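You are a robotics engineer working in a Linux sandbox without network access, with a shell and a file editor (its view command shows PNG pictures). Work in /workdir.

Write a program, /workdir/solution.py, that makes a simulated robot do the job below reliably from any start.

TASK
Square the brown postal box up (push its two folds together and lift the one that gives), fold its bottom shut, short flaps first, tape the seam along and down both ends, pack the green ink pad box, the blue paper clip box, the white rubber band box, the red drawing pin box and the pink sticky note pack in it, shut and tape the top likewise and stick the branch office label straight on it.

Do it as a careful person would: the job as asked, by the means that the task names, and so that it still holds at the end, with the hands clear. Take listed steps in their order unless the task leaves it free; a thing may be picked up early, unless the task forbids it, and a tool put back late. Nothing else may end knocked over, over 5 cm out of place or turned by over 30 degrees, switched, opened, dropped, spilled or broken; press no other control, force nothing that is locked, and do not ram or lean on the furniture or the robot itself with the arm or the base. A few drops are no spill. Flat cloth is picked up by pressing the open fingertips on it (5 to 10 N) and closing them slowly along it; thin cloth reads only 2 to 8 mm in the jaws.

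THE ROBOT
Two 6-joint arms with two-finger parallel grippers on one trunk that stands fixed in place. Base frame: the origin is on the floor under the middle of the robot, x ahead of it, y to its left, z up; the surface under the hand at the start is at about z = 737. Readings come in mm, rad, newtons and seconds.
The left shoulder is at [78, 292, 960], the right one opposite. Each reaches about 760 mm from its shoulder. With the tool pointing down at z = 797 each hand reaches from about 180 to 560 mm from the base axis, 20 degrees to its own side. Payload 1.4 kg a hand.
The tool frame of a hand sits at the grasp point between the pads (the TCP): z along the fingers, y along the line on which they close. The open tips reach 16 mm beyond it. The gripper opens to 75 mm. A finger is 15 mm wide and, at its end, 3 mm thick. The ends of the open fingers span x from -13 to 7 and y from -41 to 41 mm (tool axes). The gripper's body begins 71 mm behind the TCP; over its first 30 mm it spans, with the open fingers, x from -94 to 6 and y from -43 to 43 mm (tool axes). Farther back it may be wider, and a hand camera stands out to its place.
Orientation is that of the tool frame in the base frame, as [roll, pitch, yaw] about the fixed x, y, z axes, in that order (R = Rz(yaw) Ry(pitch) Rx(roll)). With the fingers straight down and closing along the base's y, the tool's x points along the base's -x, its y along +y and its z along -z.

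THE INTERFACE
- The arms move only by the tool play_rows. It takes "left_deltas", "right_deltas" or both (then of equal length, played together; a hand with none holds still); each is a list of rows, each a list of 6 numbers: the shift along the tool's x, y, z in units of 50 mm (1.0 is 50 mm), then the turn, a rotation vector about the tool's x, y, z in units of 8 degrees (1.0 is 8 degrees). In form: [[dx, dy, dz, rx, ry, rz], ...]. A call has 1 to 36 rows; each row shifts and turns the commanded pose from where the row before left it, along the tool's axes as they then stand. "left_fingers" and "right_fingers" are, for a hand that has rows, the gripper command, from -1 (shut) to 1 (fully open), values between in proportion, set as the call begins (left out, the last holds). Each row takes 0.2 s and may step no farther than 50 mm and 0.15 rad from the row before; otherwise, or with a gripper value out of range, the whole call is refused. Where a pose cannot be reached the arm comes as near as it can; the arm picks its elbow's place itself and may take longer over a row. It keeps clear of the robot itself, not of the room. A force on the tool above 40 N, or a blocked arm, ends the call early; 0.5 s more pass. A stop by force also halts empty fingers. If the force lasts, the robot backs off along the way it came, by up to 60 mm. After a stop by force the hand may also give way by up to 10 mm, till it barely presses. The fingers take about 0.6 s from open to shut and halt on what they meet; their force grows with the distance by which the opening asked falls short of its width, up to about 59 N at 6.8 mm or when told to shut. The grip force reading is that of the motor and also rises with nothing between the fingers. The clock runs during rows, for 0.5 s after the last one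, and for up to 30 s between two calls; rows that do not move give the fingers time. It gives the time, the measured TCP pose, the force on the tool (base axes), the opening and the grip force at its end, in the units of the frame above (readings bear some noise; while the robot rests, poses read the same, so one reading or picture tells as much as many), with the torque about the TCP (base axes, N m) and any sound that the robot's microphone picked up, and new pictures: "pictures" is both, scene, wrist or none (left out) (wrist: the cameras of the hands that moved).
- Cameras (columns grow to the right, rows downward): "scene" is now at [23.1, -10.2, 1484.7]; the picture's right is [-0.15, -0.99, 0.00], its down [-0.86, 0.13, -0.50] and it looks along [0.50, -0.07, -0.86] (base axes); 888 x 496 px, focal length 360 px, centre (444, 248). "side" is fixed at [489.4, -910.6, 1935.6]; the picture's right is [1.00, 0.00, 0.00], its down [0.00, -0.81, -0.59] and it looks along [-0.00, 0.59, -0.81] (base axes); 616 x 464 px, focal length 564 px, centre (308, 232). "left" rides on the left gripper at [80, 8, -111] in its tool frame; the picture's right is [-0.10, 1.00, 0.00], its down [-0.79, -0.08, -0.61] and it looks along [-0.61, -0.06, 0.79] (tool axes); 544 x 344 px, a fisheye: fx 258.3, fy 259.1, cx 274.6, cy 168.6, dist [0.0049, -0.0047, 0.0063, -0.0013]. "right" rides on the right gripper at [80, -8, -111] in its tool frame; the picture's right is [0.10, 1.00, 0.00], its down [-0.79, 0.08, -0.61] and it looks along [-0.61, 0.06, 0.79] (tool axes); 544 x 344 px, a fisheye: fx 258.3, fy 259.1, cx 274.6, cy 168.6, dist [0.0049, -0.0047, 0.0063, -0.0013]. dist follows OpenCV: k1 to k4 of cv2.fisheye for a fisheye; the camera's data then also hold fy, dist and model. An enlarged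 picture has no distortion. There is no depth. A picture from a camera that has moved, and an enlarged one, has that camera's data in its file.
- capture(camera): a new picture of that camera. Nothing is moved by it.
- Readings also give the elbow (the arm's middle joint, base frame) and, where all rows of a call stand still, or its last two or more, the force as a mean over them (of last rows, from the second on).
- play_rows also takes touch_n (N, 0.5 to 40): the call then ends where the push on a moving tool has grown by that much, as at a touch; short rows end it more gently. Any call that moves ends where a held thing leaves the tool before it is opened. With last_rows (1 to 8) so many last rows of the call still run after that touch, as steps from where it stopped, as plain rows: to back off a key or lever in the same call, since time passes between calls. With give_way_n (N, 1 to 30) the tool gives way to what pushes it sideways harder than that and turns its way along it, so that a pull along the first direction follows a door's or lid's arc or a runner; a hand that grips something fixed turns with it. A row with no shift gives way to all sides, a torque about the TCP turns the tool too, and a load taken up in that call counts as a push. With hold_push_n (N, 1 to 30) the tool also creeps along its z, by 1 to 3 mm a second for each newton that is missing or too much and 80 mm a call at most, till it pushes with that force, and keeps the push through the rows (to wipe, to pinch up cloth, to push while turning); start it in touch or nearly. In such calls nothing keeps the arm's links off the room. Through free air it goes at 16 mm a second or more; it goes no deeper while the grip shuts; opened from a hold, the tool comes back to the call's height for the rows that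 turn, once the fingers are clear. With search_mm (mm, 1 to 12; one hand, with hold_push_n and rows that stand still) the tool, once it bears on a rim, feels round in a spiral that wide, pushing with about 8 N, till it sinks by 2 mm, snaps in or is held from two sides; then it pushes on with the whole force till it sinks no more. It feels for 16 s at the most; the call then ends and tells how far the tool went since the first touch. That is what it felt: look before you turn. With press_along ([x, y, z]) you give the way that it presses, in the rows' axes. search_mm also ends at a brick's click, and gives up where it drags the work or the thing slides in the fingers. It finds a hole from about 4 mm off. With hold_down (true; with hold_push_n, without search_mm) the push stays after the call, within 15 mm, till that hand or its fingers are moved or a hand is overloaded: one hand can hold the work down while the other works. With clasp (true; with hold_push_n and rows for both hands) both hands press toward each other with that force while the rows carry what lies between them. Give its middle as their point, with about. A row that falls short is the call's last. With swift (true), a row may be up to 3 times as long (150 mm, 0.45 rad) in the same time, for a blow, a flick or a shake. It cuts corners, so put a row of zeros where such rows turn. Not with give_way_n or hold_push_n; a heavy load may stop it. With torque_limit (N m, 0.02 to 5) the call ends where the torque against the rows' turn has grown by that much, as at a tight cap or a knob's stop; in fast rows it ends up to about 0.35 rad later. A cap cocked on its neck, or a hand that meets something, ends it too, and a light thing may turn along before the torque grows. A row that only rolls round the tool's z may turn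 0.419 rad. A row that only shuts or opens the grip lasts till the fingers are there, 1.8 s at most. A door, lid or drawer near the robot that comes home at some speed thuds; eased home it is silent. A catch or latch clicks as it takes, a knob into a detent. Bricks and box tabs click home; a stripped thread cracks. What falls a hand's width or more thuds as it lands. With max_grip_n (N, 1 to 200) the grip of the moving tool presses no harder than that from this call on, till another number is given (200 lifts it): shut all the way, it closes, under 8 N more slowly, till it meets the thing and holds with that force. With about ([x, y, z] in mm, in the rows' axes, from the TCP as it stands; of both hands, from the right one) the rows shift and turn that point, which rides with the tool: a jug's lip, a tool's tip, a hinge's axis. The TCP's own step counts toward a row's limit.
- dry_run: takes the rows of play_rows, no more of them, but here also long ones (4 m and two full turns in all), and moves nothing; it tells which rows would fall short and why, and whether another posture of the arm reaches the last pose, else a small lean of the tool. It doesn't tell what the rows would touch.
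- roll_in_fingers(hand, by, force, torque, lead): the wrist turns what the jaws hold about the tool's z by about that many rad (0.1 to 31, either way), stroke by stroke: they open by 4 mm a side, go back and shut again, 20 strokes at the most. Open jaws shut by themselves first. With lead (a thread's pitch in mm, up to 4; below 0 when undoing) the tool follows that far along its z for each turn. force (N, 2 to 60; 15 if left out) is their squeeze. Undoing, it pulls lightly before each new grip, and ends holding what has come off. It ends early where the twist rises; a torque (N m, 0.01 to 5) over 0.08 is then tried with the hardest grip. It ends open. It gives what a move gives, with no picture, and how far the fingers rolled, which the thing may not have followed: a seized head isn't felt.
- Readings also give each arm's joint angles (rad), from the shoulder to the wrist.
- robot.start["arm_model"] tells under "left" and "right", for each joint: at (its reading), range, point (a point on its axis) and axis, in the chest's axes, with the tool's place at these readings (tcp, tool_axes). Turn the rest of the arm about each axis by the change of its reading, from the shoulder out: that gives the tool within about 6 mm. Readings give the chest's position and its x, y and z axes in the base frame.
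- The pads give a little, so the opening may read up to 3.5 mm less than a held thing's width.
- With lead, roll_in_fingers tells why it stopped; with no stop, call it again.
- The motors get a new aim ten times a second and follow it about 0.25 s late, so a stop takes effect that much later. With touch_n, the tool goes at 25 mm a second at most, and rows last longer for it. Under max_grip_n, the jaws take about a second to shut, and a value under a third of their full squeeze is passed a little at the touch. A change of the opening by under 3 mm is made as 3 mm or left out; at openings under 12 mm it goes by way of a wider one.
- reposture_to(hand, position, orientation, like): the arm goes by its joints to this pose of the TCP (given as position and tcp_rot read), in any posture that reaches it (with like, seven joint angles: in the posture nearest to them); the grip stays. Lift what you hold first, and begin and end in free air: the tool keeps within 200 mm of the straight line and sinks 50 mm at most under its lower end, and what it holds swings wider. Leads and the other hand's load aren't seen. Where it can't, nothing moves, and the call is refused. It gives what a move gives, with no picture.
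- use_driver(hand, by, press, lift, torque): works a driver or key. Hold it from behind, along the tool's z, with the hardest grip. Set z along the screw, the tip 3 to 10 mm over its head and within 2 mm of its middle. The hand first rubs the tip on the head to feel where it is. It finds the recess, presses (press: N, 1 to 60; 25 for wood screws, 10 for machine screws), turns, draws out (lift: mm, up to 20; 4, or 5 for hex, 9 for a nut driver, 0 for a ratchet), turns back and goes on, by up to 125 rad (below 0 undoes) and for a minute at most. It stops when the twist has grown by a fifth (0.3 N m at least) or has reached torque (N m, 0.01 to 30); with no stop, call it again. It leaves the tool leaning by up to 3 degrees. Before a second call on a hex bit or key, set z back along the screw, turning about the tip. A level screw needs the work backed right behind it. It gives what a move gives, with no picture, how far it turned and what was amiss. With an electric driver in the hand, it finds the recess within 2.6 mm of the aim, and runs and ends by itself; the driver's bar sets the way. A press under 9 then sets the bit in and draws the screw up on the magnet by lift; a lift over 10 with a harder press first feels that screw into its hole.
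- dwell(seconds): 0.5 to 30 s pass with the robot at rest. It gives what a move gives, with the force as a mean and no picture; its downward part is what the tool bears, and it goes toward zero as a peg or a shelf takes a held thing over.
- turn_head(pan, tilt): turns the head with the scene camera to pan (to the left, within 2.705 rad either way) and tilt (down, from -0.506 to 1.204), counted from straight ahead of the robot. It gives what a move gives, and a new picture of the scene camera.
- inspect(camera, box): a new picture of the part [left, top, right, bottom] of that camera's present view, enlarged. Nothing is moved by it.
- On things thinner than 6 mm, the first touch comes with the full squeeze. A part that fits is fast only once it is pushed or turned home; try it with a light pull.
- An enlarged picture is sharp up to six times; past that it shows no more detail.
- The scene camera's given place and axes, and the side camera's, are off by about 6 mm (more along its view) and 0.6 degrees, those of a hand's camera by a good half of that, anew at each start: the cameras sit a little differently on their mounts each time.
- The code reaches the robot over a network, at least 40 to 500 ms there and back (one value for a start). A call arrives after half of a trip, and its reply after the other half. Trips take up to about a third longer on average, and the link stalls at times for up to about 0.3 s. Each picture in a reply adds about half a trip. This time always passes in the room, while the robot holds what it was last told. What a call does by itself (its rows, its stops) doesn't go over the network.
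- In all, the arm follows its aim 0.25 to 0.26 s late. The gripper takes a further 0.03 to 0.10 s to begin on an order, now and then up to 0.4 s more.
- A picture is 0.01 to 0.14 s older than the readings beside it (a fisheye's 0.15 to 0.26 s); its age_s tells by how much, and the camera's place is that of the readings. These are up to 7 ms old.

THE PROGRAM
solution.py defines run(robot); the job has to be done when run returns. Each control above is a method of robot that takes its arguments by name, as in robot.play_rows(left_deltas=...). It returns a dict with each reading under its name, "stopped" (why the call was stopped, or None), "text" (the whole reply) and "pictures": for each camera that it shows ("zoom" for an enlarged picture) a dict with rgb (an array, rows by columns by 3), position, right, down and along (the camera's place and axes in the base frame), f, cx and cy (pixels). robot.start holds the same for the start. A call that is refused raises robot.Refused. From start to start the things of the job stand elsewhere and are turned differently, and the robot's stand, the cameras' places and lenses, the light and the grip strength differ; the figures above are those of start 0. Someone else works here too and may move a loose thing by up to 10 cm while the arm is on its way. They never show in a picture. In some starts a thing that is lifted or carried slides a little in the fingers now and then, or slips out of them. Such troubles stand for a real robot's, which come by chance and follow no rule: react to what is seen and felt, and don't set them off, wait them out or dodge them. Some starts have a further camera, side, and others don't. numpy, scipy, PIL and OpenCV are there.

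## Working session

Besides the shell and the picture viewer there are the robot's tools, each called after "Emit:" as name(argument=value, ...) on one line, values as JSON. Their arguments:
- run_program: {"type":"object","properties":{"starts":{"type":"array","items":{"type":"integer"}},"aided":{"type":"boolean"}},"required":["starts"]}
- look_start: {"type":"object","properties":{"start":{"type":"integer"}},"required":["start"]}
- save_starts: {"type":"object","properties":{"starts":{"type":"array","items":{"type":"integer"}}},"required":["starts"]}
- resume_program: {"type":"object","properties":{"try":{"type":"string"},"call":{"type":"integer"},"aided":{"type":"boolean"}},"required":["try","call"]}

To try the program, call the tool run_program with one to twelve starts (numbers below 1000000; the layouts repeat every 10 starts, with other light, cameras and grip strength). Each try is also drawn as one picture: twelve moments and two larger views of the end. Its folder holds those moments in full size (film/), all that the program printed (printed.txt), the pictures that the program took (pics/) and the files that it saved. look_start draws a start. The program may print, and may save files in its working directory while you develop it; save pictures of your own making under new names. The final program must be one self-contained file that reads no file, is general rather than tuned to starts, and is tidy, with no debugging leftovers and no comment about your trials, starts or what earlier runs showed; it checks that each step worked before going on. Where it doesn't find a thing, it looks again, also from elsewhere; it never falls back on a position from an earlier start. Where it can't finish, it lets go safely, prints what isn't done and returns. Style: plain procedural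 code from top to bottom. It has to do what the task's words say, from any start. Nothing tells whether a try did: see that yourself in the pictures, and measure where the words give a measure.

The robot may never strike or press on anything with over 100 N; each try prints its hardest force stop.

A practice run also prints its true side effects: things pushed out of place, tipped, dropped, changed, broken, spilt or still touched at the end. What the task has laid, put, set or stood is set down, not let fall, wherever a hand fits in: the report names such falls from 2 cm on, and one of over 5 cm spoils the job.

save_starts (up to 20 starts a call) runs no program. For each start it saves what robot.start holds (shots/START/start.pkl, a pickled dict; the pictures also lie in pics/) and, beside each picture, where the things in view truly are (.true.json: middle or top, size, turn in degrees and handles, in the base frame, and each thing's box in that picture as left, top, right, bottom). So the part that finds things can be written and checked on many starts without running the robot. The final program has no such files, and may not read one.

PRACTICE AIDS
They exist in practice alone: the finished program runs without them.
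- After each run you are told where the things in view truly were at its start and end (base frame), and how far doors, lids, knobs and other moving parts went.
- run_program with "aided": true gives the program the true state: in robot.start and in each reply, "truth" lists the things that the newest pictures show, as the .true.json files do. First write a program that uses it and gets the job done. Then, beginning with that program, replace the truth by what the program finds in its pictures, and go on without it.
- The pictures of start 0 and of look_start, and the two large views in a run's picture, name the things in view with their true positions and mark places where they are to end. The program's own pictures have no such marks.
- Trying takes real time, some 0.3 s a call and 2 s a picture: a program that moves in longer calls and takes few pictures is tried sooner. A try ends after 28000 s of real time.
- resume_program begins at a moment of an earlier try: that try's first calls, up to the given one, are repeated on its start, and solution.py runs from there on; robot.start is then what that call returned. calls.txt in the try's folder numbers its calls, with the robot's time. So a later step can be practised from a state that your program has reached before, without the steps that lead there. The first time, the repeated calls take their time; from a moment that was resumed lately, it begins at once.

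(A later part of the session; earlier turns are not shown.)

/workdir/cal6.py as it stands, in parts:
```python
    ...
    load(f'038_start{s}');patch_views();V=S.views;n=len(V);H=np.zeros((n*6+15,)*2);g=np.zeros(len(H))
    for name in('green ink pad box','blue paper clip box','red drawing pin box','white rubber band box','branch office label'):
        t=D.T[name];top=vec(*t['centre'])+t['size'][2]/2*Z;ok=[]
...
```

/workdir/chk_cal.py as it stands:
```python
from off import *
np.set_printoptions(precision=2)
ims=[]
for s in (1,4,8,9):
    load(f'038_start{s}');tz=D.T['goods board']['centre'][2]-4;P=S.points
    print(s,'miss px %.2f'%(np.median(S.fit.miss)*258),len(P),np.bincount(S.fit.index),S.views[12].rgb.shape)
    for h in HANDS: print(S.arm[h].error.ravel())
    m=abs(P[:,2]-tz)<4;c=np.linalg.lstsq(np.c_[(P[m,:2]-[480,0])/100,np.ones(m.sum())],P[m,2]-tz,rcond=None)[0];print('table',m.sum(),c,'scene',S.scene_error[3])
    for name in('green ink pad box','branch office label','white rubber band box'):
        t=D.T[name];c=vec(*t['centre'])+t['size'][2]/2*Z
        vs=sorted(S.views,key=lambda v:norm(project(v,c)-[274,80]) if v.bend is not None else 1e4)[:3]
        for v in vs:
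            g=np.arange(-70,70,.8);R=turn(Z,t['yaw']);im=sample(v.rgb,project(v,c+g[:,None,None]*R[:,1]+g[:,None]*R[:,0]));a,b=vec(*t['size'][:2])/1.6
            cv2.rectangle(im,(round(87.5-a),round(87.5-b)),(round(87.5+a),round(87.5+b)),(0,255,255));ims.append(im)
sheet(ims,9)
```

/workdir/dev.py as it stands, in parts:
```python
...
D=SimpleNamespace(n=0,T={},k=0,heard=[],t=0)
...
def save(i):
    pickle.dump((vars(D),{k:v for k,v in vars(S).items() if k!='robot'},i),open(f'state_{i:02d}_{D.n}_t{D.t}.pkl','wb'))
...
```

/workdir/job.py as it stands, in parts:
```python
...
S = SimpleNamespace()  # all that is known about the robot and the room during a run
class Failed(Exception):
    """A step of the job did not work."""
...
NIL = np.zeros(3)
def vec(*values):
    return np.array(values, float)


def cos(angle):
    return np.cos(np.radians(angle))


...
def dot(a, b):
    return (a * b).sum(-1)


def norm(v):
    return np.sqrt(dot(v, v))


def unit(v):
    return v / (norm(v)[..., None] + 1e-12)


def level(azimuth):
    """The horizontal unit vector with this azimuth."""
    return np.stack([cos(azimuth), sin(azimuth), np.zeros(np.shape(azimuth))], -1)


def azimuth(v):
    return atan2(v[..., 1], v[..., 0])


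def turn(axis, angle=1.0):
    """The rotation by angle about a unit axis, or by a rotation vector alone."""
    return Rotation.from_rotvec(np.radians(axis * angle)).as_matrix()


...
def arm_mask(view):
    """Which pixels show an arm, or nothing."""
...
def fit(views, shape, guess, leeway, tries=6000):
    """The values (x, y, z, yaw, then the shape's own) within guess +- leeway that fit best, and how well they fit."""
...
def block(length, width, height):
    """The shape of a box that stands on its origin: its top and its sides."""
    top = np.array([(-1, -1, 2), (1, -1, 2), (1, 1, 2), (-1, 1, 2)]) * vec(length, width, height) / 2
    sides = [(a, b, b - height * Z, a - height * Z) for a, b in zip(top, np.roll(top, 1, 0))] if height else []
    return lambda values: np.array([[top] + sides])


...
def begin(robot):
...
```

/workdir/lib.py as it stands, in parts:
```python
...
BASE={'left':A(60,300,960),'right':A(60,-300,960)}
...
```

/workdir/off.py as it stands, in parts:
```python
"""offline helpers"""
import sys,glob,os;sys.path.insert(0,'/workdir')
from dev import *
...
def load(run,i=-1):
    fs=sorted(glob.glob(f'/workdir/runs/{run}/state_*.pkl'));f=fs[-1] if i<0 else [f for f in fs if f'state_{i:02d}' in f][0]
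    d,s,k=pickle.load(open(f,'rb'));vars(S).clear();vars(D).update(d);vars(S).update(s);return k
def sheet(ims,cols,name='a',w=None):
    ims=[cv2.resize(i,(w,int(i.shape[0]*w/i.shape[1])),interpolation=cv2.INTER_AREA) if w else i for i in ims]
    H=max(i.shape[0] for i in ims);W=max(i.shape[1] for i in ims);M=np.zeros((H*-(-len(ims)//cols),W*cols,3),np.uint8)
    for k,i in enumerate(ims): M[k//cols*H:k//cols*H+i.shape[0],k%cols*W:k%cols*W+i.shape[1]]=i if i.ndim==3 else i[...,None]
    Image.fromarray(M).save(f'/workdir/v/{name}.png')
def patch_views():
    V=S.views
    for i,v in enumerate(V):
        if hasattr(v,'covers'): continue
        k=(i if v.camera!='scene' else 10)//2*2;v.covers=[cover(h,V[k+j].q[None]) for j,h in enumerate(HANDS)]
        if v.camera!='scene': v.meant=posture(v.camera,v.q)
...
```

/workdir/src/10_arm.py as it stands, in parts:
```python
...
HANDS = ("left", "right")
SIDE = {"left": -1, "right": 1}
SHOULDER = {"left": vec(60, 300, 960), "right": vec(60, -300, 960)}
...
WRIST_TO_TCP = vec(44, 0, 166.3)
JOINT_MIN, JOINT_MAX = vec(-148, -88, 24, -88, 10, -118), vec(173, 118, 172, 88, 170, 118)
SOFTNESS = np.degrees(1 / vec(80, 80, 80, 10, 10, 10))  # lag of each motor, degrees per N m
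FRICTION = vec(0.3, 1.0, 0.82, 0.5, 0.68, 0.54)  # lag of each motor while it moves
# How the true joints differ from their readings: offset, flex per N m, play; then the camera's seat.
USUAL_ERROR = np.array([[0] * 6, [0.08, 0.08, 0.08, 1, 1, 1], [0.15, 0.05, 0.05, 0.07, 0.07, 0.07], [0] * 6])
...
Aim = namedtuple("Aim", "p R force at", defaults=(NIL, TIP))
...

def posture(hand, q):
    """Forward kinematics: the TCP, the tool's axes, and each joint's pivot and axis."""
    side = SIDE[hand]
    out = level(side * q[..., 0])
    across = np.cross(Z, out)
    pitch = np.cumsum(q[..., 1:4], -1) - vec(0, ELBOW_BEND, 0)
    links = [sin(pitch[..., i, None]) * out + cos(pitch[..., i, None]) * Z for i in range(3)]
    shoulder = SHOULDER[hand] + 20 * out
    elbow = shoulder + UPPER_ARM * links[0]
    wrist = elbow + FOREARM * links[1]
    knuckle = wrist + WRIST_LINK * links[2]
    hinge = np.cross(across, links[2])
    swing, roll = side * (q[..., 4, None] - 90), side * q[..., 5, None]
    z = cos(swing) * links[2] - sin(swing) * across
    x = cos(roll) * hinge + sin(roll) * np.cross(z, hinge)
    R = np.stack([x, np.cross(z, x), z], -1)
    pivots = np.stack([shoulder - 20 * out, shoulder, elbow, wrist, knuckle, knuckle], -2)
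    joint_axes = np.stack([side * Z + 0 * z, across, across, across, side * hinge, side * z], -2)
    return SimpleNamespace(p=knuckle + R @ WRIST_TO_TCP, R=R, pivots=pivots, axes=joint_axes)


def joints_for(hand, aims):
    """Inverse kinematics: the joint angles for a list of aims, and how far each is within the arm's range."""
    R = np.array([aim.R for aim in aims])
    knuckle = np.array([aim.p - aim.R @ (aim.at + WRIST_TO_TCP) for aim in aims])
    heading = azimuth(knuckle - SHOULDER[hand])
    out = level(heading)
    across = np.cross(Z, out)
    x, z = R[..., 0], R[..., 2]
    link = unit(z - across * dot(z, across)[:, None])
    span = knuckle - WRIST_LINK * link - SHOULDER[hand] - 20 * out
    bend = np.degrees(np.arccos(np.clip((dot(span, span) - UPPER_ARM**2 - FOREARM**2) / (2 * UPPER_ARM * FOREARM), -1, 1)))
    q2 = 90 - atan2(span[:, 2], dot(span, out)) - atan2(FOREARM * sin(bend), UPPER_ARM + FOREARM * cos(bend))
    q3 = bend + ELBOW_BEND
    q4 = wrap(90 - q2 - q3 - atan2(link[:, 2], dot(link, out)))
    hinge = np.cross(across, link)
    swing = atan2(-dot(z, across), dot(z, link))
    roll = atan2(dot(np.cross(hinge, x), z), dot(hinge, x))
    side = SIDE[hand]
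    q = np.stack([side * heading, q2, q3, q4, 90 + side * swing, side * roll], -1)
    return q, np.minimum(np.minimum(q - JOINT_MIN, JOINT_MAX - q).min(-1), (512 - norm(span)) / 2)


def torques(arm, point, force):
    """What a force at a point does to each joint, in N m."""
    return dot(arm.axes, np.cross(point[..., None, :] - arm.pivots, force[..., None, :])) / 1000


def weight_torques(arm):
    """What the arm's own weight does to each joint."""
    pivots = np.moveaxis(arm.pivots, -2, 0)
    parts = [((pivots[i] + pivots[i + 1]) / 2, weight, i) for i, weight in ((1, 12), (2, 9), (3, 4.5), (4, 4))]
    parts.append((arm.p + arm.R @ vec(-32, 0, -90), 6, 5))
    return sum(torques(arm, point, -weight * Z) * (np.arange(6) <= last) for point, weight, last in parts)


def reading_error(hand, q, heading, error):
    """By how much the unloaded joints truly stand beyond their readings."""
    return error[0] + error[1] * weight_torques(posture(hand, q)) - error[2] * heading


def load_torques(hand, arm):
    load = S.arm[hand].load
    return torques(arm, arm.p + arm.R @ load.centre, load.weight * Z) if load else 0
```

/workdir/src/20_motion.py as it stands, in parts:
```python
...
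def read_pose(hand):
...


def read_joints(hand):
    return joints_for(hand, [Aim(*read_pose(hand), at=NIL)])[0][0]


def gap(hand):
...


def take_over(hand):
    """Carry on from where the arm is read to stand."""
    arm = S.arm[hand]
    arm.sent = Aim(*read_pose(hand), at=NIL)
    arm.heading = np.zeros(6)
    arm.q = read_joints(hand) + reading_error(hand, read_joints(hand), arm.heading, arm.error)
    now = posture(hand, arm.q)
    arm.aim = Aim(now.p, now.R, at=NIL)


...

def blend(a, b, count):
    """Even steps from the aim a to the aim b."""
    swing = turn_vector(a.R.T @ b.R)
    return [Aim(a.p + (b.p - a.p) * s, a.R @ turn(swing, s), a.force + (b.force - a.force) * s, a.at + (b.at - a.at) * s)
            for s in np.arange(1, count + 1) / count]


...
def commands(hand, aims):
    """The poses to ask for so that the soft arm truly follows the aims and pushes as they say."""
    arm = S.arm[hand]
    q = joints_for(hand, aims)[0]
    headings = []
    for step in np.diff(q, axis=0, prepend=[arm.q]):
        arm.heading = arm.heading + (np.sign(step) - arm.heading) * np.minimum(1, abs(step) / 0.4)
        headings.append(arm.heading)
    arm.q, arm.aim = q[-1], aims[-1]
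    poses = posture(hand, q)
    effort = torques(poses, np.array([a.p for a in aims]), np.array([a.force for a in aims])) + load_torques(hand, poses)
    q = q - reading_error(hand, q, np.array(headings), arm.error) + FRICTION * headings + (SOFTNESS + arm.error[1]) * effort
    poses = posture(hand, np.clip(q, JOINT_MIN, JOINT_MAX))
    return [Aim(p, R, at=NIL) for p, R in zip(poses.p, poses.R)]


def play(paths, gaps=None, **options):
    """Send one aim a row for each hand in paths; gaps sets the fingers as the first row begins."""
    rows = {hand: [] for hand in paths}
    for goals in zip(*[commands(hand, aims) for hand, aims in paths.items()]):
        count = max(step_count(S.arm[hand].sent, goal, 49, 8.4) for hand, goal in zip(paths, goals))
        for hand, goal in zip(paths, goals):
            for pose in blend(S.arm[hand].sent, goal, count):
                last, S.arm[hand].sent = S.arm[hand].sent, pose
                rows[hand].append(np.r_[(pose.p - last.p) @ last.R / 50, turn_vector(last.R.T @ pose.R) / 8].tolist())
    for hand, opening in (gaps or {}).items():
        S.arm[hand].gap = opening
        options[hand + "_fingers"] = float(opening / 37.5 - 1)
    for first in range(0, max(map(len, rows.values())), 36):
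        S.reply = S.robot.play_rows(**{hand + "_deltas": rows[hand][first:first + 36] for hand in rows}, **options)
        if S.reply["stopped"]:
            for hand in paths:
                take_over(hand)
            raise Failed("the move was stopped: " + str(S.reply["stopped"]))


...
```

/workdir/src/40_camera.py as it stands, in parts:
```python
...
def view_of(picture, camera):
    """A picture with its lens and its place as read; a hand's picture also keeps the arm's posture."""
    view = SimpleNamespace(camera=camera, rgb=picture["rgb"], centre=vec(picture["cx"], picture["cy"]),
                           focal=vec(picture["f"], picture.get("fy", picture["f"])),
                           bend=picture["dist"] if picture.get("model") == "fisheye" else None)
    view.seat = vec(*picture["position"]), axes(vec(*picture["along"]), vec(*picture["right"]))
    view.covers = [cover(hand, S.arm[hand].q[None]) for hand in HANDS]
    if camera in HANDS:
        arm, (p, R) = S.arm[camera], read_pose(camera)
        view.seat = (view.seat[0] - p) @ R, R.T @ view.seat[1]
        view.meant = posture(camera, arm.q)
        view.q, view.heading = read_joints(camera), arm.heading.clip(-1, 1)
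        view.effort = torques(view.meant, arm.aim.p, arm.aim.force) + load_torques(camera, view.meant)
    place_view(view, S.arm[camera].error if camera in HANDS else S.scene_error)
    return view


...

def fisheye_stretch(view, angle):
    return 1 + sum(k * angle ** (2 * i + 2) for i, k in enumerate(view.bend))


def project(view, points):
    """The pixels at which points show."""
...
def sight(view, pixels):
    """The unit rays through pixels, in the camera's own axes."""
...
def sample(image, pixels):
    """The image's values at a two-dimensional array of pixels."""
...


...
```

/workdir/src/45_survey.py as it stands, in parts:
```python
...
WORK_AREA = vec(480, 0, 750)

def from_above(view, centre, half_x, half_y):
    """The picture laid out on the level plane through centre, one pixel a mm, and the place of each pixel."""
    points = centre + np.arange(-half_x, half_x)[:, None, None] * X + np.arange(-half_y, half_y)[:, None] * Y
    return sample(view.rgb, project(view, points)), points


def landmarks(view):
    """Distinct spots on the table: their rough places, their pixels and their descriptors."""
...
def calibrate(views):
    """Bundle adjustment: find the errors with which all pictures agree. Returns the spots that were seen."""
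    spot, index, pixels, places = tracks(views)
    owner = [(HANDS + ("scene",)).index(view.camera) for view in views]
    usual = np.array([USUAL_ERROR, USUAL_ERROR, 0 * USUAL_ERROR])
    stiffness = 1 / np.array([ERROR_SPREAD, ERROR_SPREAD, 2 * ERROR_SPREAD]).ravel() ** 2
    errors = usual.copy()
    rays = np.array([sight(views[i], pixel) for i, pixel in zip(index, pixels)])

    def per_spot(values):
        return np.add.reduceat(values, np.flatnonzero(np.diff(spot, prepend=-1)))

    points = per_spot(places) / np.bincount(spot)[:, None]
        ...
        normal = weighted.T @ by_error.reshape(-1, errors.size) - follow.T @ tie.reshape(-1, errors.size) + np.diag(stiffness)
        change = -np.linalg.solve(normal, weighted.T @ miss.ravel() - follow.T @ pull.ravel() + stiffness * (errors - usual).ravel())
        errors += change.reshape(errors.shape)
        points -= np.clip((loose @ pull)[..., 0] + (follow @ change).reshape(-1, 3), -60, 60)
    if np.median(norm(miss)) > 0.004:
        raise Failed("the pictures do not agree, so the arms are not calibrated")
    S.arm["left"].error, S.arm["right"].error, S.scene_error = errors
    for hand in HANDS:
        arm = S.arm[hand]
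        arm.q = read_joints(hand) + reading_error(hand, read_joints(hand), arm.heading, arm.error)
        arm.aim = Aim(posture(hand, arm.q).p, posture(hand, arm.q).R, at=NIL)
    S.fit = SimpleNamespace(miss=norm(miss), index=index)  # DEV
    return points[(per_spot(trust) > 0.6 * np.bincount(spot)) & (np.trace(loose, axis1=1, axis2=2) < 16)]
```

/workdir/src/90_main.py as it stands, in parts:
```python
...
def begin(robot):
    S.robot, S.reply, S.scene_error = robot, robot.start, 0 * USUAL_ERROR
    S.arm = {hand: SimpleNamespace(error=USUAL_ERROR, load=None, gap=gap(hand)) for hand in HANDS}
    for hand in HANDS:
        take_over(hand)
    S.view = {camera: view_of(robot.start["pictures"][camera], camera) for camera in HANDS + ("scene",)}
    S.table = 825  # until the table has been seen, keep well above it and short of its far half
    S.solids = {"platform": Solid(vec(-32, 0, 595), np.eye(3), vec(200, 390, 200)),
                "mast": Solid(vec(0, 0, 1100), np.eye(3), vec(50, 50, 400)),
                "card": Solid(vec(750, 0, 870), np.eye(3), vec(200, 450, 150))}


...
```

```bash
cd /workdir
python3 - <<'E'
s=open('src/10_arm.py').read()
a=s.index('# How the true joints');b=s.index('TIP = ')
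s=s[:a]+'''FLEX = vec(0.04, 0.05, 0.03, 0.4, 0.7, 0.7)  # give between motor and link, degrees per N m
PLAY = vec(0.16, 0.08, 0.02, 0.09, 0.08, 0.09)  # by how much a link trails its motor
SLACK = vec(0, 0, 0, 0.12, 0.03, 0.03)  # by how much the least weight shifts a link
# The errors that differ from run to run, by rows: joint offsets, the camera's seat and the arm's foot (shift, turn).
NO_ERROR = np.zeros((3, 6))
USUAL_ERROR = np.array([[0] * 6, [0] * 6, [0, 0, 0, 0.15, -0.7, 0]])
ERROR_SPREAD = np.array([[0.6, 0.4, 0.7, 2.5, 2.5, 3.5], [3.5, 3.5, 3.5, 0.3, 0.3, 0.3], [5, 4, 3, 0.25, 0.3, 0.1]])
'''+s[b:]
s=s.replace('''def posture(hand, q):
    """Forward kinematics: the TCP, the tool's axes, and each joint's pivot and axis."""
    side = SIDE[hand]
    out = level(side * q[..., 0])
    across = np.cross(Z, out)
''','''def footing(hand, error):
    """Where the arm's first joint is and how it is turned; with its own errors unless others are given."""
    foot = (S.arm[hand].error if error is None else error)[2]
    return SHOULDER[hand] + foot[:3], turn(foot[3:])


def posture(hand, q, error=None):
    """Forward kinematics: the TCP, the tool's axes, and each joint's pivot and axis."""
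    side, (foot, tilt) = SIDE[hand], footing(hand, error)
    out, across, up = level(side * q[..., 0]) @ tilt.T, level(side * q[..., 0] + 90) @ tilt.T, tilt @ Z
''').replace("cos(pitch[..., i, None]) * Z for","cos(pitch[..., i, None]) * up for").replace("shoulder = SHOULDER[hand] + 20 * out","shoulder = foot + 20 * out").replace("side * Z + 0 * z","side * up + 0 * z")
s=s.replace('''def joints_for(hand, aims):''','''def joints_for(hand, aims, error=None):''').replace('''    R = np.array([aim.R for aim in aims])
    knuckle = np.array([aim.p - aim.R @ (aim.at + WRIST_TO_TCP) for aim in aims])
    heading = azimuth(knuckle - SHOULDER[hand])
''','''    side, (foot, tilt) = SIDE[hand], footing(hand, error)
    R = tilt.T @ np.array([aim.R for aim in aims])
    knuckle = (np.array([aim.p - aim.R @ (aim.at + WRIST_TO_TCP) for aim in aims]) - foot) @ tilt
    heading = azimuth(knuckle)
''').replace(" - SHOULDER[hand] - 20 * out"," - 20 * out").replace("    side = SIDE[hand]\n    q = np.stack","    q = np.stack")
a=s.index('def reading_error');b=s.index('def load_torques')
s=s[:a]+'''def sag(hand, q, heading, effort):
    """By how much the links stand beyond their motors, which last moved along heading and exert effort on the work."""
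    torque = weight_torques(posture(hand, q)) - effort
    return FLEX * torque + SLACK * np.tanh(torque / 0.05) - PLAY * np.clip(heading, -1, 1)


'''+s[b:]
s=s.replace("if load else 0","if load else np.zeros(6)")
open('src/10_arm.py','w').write(s)

s=open('src/20_motion.py').read()
s=s.replace("return joints_for(hand, [Aim(*read_pose(hand), at=NIL)])[0][0]","return joints_for(hand, [Aim(*read_pose(hand), at=NIL)], NO_ERROR)[0][0]")
a=s.index('def take_over');b=s.index('def blend')
s=s[:a]+'''def true_joints(hand, effort=0):
    arm, q = S.arm[hand], read_joints(hand)
    return q + arm.error[0] + sag(hand, q, arm.heading, effort + load_torques(hand, posture(hand, q)))


def take_over(hand):
    """Carry on from where the arm stands, whatever it was meant to do."""
    arm = S.arm[hand]
    arm.q = true_joints(hand)
    now = posture(hand, arm.q)
    arm.aim = Aim(now.p, now.R, at=NIL)


def feel(hand, at=None):
    """Where the tool truly is and with what force it pushes, from the lag of its motors."""
    arm = S.arm[hand]
    at = arm.aim.at if at is None else at
    now = posture(hand, true_joints(hand))
    lag = joints_for(hand, [arm.sent], NO_ERROR)[0][0] - read_joints(hand)
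    lag -= 0.8 * FRICTION * arm.heading.clip(-1, 1) + SOFTNESS * load_torques(hand, now)
    levers = torques(now, now.p + now.R @ at, np.eye(3)).T
    rows = np.vstack([levers * (SOFTNESS / FRICTION)[:, None], np.eye(3) / 20])
    force = np.linalg.lstsq(rows, np.r_[lag / FRICTION, NIL], rcond=None)[0]
    now = posture(hand, true_joints(hand, levers @ force))
    return Aim(now.p + now.R @ at, now.R, force, at)


'''+s[b:]
s=s.replace('''    q = q - reading_error(hand, q, np.array(headings), arm.error) + FRICTION * headings + (SOFTNESS + arm.error[1]) * effort
    poses = posture(hand, np.clip(q, JOINT_MIN, JOINT_MAX))''','''    q = q - arm.error[0] - sag(hand, q, headings, effort) + FRICTION * headings + SOFTNESS * effort
    poses = posture(hand, np.clip(q, JOINT_MIN, JOINT_MAX), NO_ERROR)''')
s=s.replace('''            for hand in paths:
                take_over(hand)''','''            for hand in paths:
                S.arm[hand].sent = Aim(*read_pose(hand), at=NIL)
                take_over(hand)''')
s=s.replace('''            arm = S.arm[hand]
            meant = posture(hand, arm.q)
            q = read_joints(hand) + reading_error(hand, arm.q, arm.heading, arm.error) - arm.error[1] * load_torques(hand, meant)
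            if norm(posture(hand, q).p - meant.p) > within:''','''            arm, q = S.arm[hand], true_joints(hand)
            if norm(posture(hand, q).p - posture(hand, arm.q).p) > within:''')
open('src/20_motion.py','w').write(s)

s=open('src/40_camera.py').read()
a=s.index('        view.meant = ');b=s.index('def fisheye_stretch')
s=s[:a]+'''        view.meant, q = posture(camera, arm.q), read_joints(camera)
        view.q = q + sag(camera, q, arm.heading, torques(view.meant, arm.aim.p, arm.aim.force) + load_torques(camera, view.meant))
    place_view(view, S.arm[camera].error if camera in HANDS else S.scene_error)
    return view


def place_view(view, error):
    """Work out where a picture was truly taken from."""
    p, R = view.seat[0] + error[1, :3], turn(error[1, 3:]) @ view.seat[1]
    if view.camera in HANDS:
        view.tool = posture(view.camera, view.q + error[0], error)
        p, R = view.tool.p + view.tool.R @ p, view.tool.R @ R
    view.p, view.R = p, R


'''+s[b:]
open('src/40_camera.py','w').write(s)

s=open('src/45_survey.py').read()
a=s.index('def from_above')
s=s[:a]+'''def landmarks(view, centre, up, half_up, half_across):
    """Distinct spots of a picture laid out on a plane: their places on it, their pixels and their descriptors."""
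    points = centre + np.arange(-half_up, half_up)[:, None, None] * up + np.arange(-half_across, half_across)[:, None] * Y
    grey = sample(cv2.cvtColor(view.rgb, cv2.COLOR_RGB2GRAY), project(view, points))
    sift = cv2.SIFT_create(1200, contrastThreshold=0.012, edgeThreshold=8)
    spots = sift.detect(grey, cv2.erode((grey > 0).astype(np.uint8), np.ones((9, 9))))
    spots = list({spot.pt: spot for spot in spots if spot.size < 30}.values())
    for spot in spots:
        spot.angle = 0
    spots, descriptors = sift.compute(grey, spots)
    flat = np.array([spot.pt for spot in spots]).reshape(-1, 2)
    places = points[0, 0] + flat @ np.array([Y, up])
    return SimpleNamespace(flat=flat, places=places, pixels=project(view, places), looks=descriptors)


def squared_gaps(a, b):
    return dot(a, a)[:, None] + dot(b, b) - 2 * a @ b.T


def matches(a, b):
    """Index pairs of the landmarks that two pictures share."""
    if min(len(a.flat), len(b.flat)) < 12:
        return []
    unlike = np.where(squared_gaps(a.flat, b.flat) < 170**2, squared_gaps(a.looks, b.looks), 1e9)
    nearest, two = unlike.argmin(1), np.partition(unlike, 1, axis=1)
    mutual = unlike.argmin(0)[nearest] == np.arange(len(nearest))
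    mine = np.flatnonzero(mutual & (two[:, 0] < np.minimum(0.6 * two[:, 1], 220**2)))
    agree = cv2.findFundamentalMat(a.flat[mine], b.flat[nearest[mine]], cv2.FM_RANSAC, 1.5, 0.999)[1] if len(mine) >= 15 else None
    return [(i, nearest[i]) for i in mine[agree[:, 0] > 0]] if agree is not None and agree.sum() >= 13 else []


def tracks(views):
    """Spots seen in three pictures or more; for each sighting the spot's number, the view's, the pixel and a rough place."""
    spots = []
    for plane in ((WORK_AREA + 60 * X, X, 360, 660), (vec(780, 100, 870), unit(vec(0.4, 0, 1)), 240, 540)):
        found = [landmarks(view, *plane) for view in views]
        groups = {}
        for a, b in itertools.combinations(range(len(views)), 2):
            for i, j in matches(found[a], found[b]):
                joined = groups.get((a, i), frozenset([(a, i)])) | groups.get((b, j), frozenset([(b, j)]))
                if len({view for view, _ in joined}) == len(joined):
                    groups.update(dict.fromkeys(joined, joined))
        spots += [[(view, found[view].pixels[i], found[view].places[i]) for view, i in group]
                  for group in set(groups.values()) if len(group) >= 3]
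    if len(spots) < 40:
        raise Failed("too little of the table was seen to calibrate the arms")
    return [np.array(column) for column in zip(*[(spot, *seen) for spot, track in enumerate(spots) for seen in track])]


def view_slopes(view):
    """How a view's place (mm) and bearing (degrees) change with each of its errors."""
    if view.camera not in HANDS:
        return np.eye(6, 18, 6)
    tool = view.tool
    joints = np.hstack([np.radians(np.cross(tool.axes, view.p - tool.pivots)), tool.axes]).T
    tilts = np.hstack([np.radians(np.cross(np.eye(3), view.p - tool.pivots[0])), np.eye(3)]).T
    return np.hstack([joints, np.kron(np.eye(2), tool.R), np.eye(6, 3), tilts])


def calibrate(views):
    """Bundle adjustment: find the errors with which all pictures agree. Returns the spots that were seen."""
    spot, index, pixels, places = tracks(views)
    rays = np.array([sight(views[i], pixel) for i, pixel in zip(index, pixels)])
    count = len(views)
    # The unknowns are the errors of the two arms and the scene camera, then a little joint noise for each picture.
    owners = np.eye(3)[[(HANDS + ("scene",)).index(view.camera) for view in views]]
    errors_of = np.hstack([np.kron(owners, np.eye(18)), np.kron(np.eye(count), np.eye(18, 6))]).reshape(count, 18, -1)
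    usual = np.r_[np.ravel([USUAL_ERROR, USUAL_ERROR, NO_ERROR]), np.zeros(6 * count)]
    stiffness = 1 / np.r_[np.ravel([ERROR_SPREAD, ERROR_SPREAD, 2 * ERROR_SPREAD]), np.full(6 * count, 0.03)] ** 2
    unknowns = usual.copy()

    def per_spot(values):
        return np.add.reduceat(values, np.flatnonzero(np.diff(spot, prepend=-1)))

    points = per_spot(places) / np.bincount(spot)[:, None]
    for step in range(18):
        for view, error in zip(views, errors_of @ unknowns):
            place_view(view, error.reshape(3, 6))
        offset = points[spot] - np.array([view.p for view in views])[index]
        seen = np.einsum("nij,nj->ni", np.array([view.R for view in views])[index], rays)
        miss = unit(offset) - seen
        trust = (norm(offset) > 60) / (1 + (norm(miss) / max(0.004, 0.1 * 0.6**step)) ** 2) ** (1 + (step > 7))
        weight = np.sqrt(trust)[:, None, None] / 0.002
        by_point = weight * (np.eye(3) - unit(offset)[:, :, None] * unit(offset)[:, None]) / norm(offset)[:, None, None]
        by_view = np.zeros((len(spot), 3, count, 6))
        by_view[np.arange(len(spot)), :, index] = np.dstack([-by_point, weight * np.radians(np.cross(np.eye(3), seen[:, None]))])
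        rows = np.dstack([by_view.reshape(len(spot), 3, -1), weight * miss[..., None]])
        looseness = np.linalg.inv(per_spot(by_point @ by_point) + 1e-5 * np.eye(3))
        follow = looseness @ per_spot(by_point @ rows)
        rows = (rows - by_point @ follow[spot]).reshape(-1, 6 * count + 1)
        normal = rows.T @ rows
        slopes = np.vstack([view_slopes(view) @ own for view, own in zip(views, errors_of)])
        change = -np.linalg.solve(slopes.T @ normal[:-1, :-1] @ slopes + np.diag(stiffness),
                                  slopes.T @ normal[:-1, -1] + stiffness * (unknowns - usual)) * (step > 0)
        unknowns += change
        points -= np.clip(follow @ np.r_[slopes @ change, 1], -60, 60)
    if np.median(norm(miss)) > 0.004:
        raise Failed("the pictures do not agree, so the arms are not calibrated")
    S.arm["left"].error, S.arm["right"].error, S.scene_error = unknowns[:54].reshape(3, 3, 6)
    for hand in HANDS:
        take_over(hand)
    S.fit = SimpleNamespace(miss=norm(miss), index=index)  # DEV
    return points[(per_spot(trust) > 0.6 * np.bincount(spot)) & (np.trace(looseness, axis1=1, axis2=2) < 25)]
'''
open('src/45_survey.py','w').write(s)
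s=open('src/90_main.py').read()
s=s.replace("0 * USUAL_ERROR","NO_ERROR").replace("load=None, gap=gap(hand))","load=None, gap=gap(hand), heading=np.zeros(6),\n                                   sent=Aim(*read_pose(hand), at=NIL))")
open('src/90_main.py','w').write(s)
E
python3 build.py; mv cal[2-7].py cal.py ba.py ba2.py chk_cal.py old/; cat > t1.py <<'E'
from off import *
np.set_printoptions(precision=2)
for s in(1,4,8,9):
    load(f'038_start{s}')
    for h in HANDS: S.arm[h].error=USUAL_ERROR
    patch_views()
    for v in S.views:
        if v.camera!='scene': v.q=v.q+sag(v.camera,v.q,v.heading,0)
    t=time.time();S.points=calibrate(S.views);print(s,round(time.time()-t),'miss px %.2f'%(np.median(S.fit.miss)*258),len(S.points),np.bincount(S.fit.index))
    for h in HANDS: print(S.arm[h].error.ravel())
    V=S.views;o=''
    for name in('blue paper clip box','white rubber band box','branch office label'):
        t=D.T[name];top=vec(*t['centre'])+t['size'][2]/2*Z;ok=[]
        for i,v in enumerate(V):
            u=project(v,top).astype(int)
            if v.bend is not None and 25<u[0]<520 and 25<u[1]<320 and not arm_mask(v)[u[1]-12:u[1]+12,u[0]-12:u[0]+12].any() and unit(v.p-top)[2]>.5: ok.append(i)
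        tr=np.r_[top-t['size'][2]*Z,t['yaw']];x,q=fit([V[i] for i in ok],block(*t['size']),tr,vec(22,22,10,5),2000);o+=f' {name[:5]} {(x-tr).round(1)}'
    print(o);os.makedirs(f'runs/000_s{s}',exist_ok=True);os.chdir(f'runs/000_s{s}');save(1);os.chdir('/workdir')
E
python3 t1.py
```

```text
1 11 miss px 0.15 540 [272  56 122  34 206  13 328  35 354  16 194  50  10 131 212  20   0 103   0  82 125  75 125  34 247  21]
[ 0.28  0.29 -0.14  1.57  0.54 -4.14 -5.05 -0.83  1.59 -0.1  -0.03  0.04  0.29 -1.91 -0.85  0.05 -0.78 -0.01]
[ 0.24  0.27  0.3   1.2   2.06 -0.22 -1.34  3.52 -1.64  0.2  -0.19 -0.05 -0.12  2.09  1.44  0.26 -0.75  0.01]
 blue  [-4.7  8.5 -5.1 -0.9] white [-5.   0.7 -0.3  0.2] branc [-9.1 -0.3  2.5 -0.3]
4 13 miss px 0.20 702 [282 184 212 110 202  74 348 150 426 154 243 113  54 171 217 152  16 301   3 199 180 225 143 153 245  58]
[ 0.43  0.36  0.46 -0.77  1.07 -1.23 -2.01 -1.58  3.21 -0.23  0.02  0.03 -3.11 -1.3   0.01 -0.11 -1.07 -0.01]
[-0.04 -0.07  0.56  1.44  1.41  3.04  4.09  1.75 -5.19 -0.46 -0.26 -0.01  4.81  1.84 -0.48  0.33 -0.36 -0.  ]
 blue  [-2.8  1.5 -1.  -1.5] white [-1.3  1.3 -3.9 -0.1] branc [-6.2  0.1 -1.1  0.4]
8 12 miss px 0.21 620 [199 160 173 182  59  16 395 298 348 183 243 251  46  60 372 217  48  96  27   7 185 245 160  93 160  52]
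[-0.24  0.25  0.15  0.78 -0.08 -6.2   1.16 -3.05 -1.22 -0.27 -0.34  0.1   4.54 -4.1   1.06 -0.1  -0.6   0.01]
[ 0.69  0.44 -0.79 -0.46  2.88 -1.61 -1.31  0.99 -2.45  0.38 -0.14 -0.02 -4.69  3.65 -1.34  0.38 -0.74  0.02]
 blue  [-0.9  1.6 -1.2  0. ] white [-0.6  1.1 -1.1 -0.2] branc [-0.4 -0.1  1.6  0.2]
9 14 miss px 0.22 990 [329 216 288 186  81  32 530 467 557 465 419 431 149 183 567 397 166 128 104  25 323 335 192 160 311 137]
[-0.34  0.49  0.58 -1.93 -2.83  0.08 -5.59 -3.23  3.17 -0.09  0.21  0.05  2.33  0.84  0.72  0.02 -1.05  0.01]
[ 0.02  0.36 -0.1  -1.68  1.72 -0.81  3.15 -1.83 -6.66  0.17 -0.11  0.02 -3.67 -0.9  -0.15  0.16 -0.55  0.  ]
 blue  [ 6.4 -5.4 -3.6 -0.9] white [ 3.8 -6.8 -3.8 -0.7] branc [-0.2 -7.1 -3.1 -0.4]
```

```bash
cd /workdir; cat > t1.py <<'E'
from off import *
import json
np.set_printoptions(precision=2)
R={}
for s in range(20):
    st=pickle.load(open(f'shots/{s}/start.pkl','rb'));begin(SimpleNamespace(start=st))
    for c in('left','scene'):
        v=S.view[c];T=json.load(open(f'shots/{s}/pics/000_{c}.true.json'))['things'];L=np.log(v.rgb+np.float32(10));m=arm_mask(v)
        C=np.dstack([L[...,0]-L[...,1],L[...,2]-L[...,1],L.mean(-1)]);wood=(C[...,0]>.08)&(C[...,2]<-.12)&~m&(C[...,2-1]<-.12)|((C[...,0]>.08)&(C[...,1]<-.12)&~m);ref=np.median(C[wood],0);R.setdefault('ref',[]).append(ref)
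        for t in T:
            if t['name'].split()[0] in('green','blue','white','red','pink','branch','goods') and 'box' in t and 'gun' not in t['name']:
                l,u,r,d=t['box'];sl=np.s_[max(0,(3*u+d)//4):(u+3*d)//4+1,max(0,(3*l+r)//4):(l+3*r)//4+1]
                if min(r-l,d-u)>12 and not m[sl].any(): R.setdefault(t['name'],[]).append(np.median(C[sl].reshape(-1,3),0)-ref)
for k,v in R.items(): print(k,len(v),*np.percentile(v,[5,50,95],axis=0))
ims=[]
for s in(1,9):
    load(f'000_s{s}');v=S.views[15];g=np.arange(-200,200,.8);c=vec(*D.T['branch office label']['centre'])
    for z in(-20,): ims.append(sample(v.rgb,project(v,c+vec(-20,110,z)-g[:,None,None]*X-g[:,None]*Y)))
    P=S.points;im=np.zeros((500,500,3),np.uint8)
    for p in P: cv2.circle(im,(int(250-p[1]/2.6),int(550-p[0]/2)),2,(255,255,255) if p[2]<800 else(255,int(np.clip(p[2]-800,0,255)),0),-1)
    ims.append(im)
sheet(ims,4,w=400)
E
python3 t1.py
```

```text
ref 40 [ 0.14 -0.37  4.66] [ 0.19 -0.32  4.85] [ 0.23 -0.27  5.05]
blue paper clip box 29 [-0.57  0.7  -0.58] [-0.52  0.76 -0.29] [-0.47  0.81  0.05]
white rubber band box 32 [-0.19  0.25  0.17] [-0.17  0.26  0.45] [-0.16  0.3   0.63]
red drawing pin box 25 [ 0.19  0.21 -0.6 ] [ 0.72  0.24 -0.43] [0.82 0.27 0.27]
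pink sticky note pack 26 [ 0.23  0.44 -0.16] [0.26 0.46 0.1 ] [0.34 0.49 0.28]
green ink pad box 21 [-0.91 -0.15 -0.57] [-0.8  -0.08 -0.45] [-0.64  0.   -0.07]
branch office label 28 [-0.21  0.28  0.23] [-0.19  0.31  0.59] [-0.17  0.35  0.69]
goods board 12 [-0.22  0.03 -0.26] [-0.03  0.06 -0.04] [-0.02  0.13  0.09]
```

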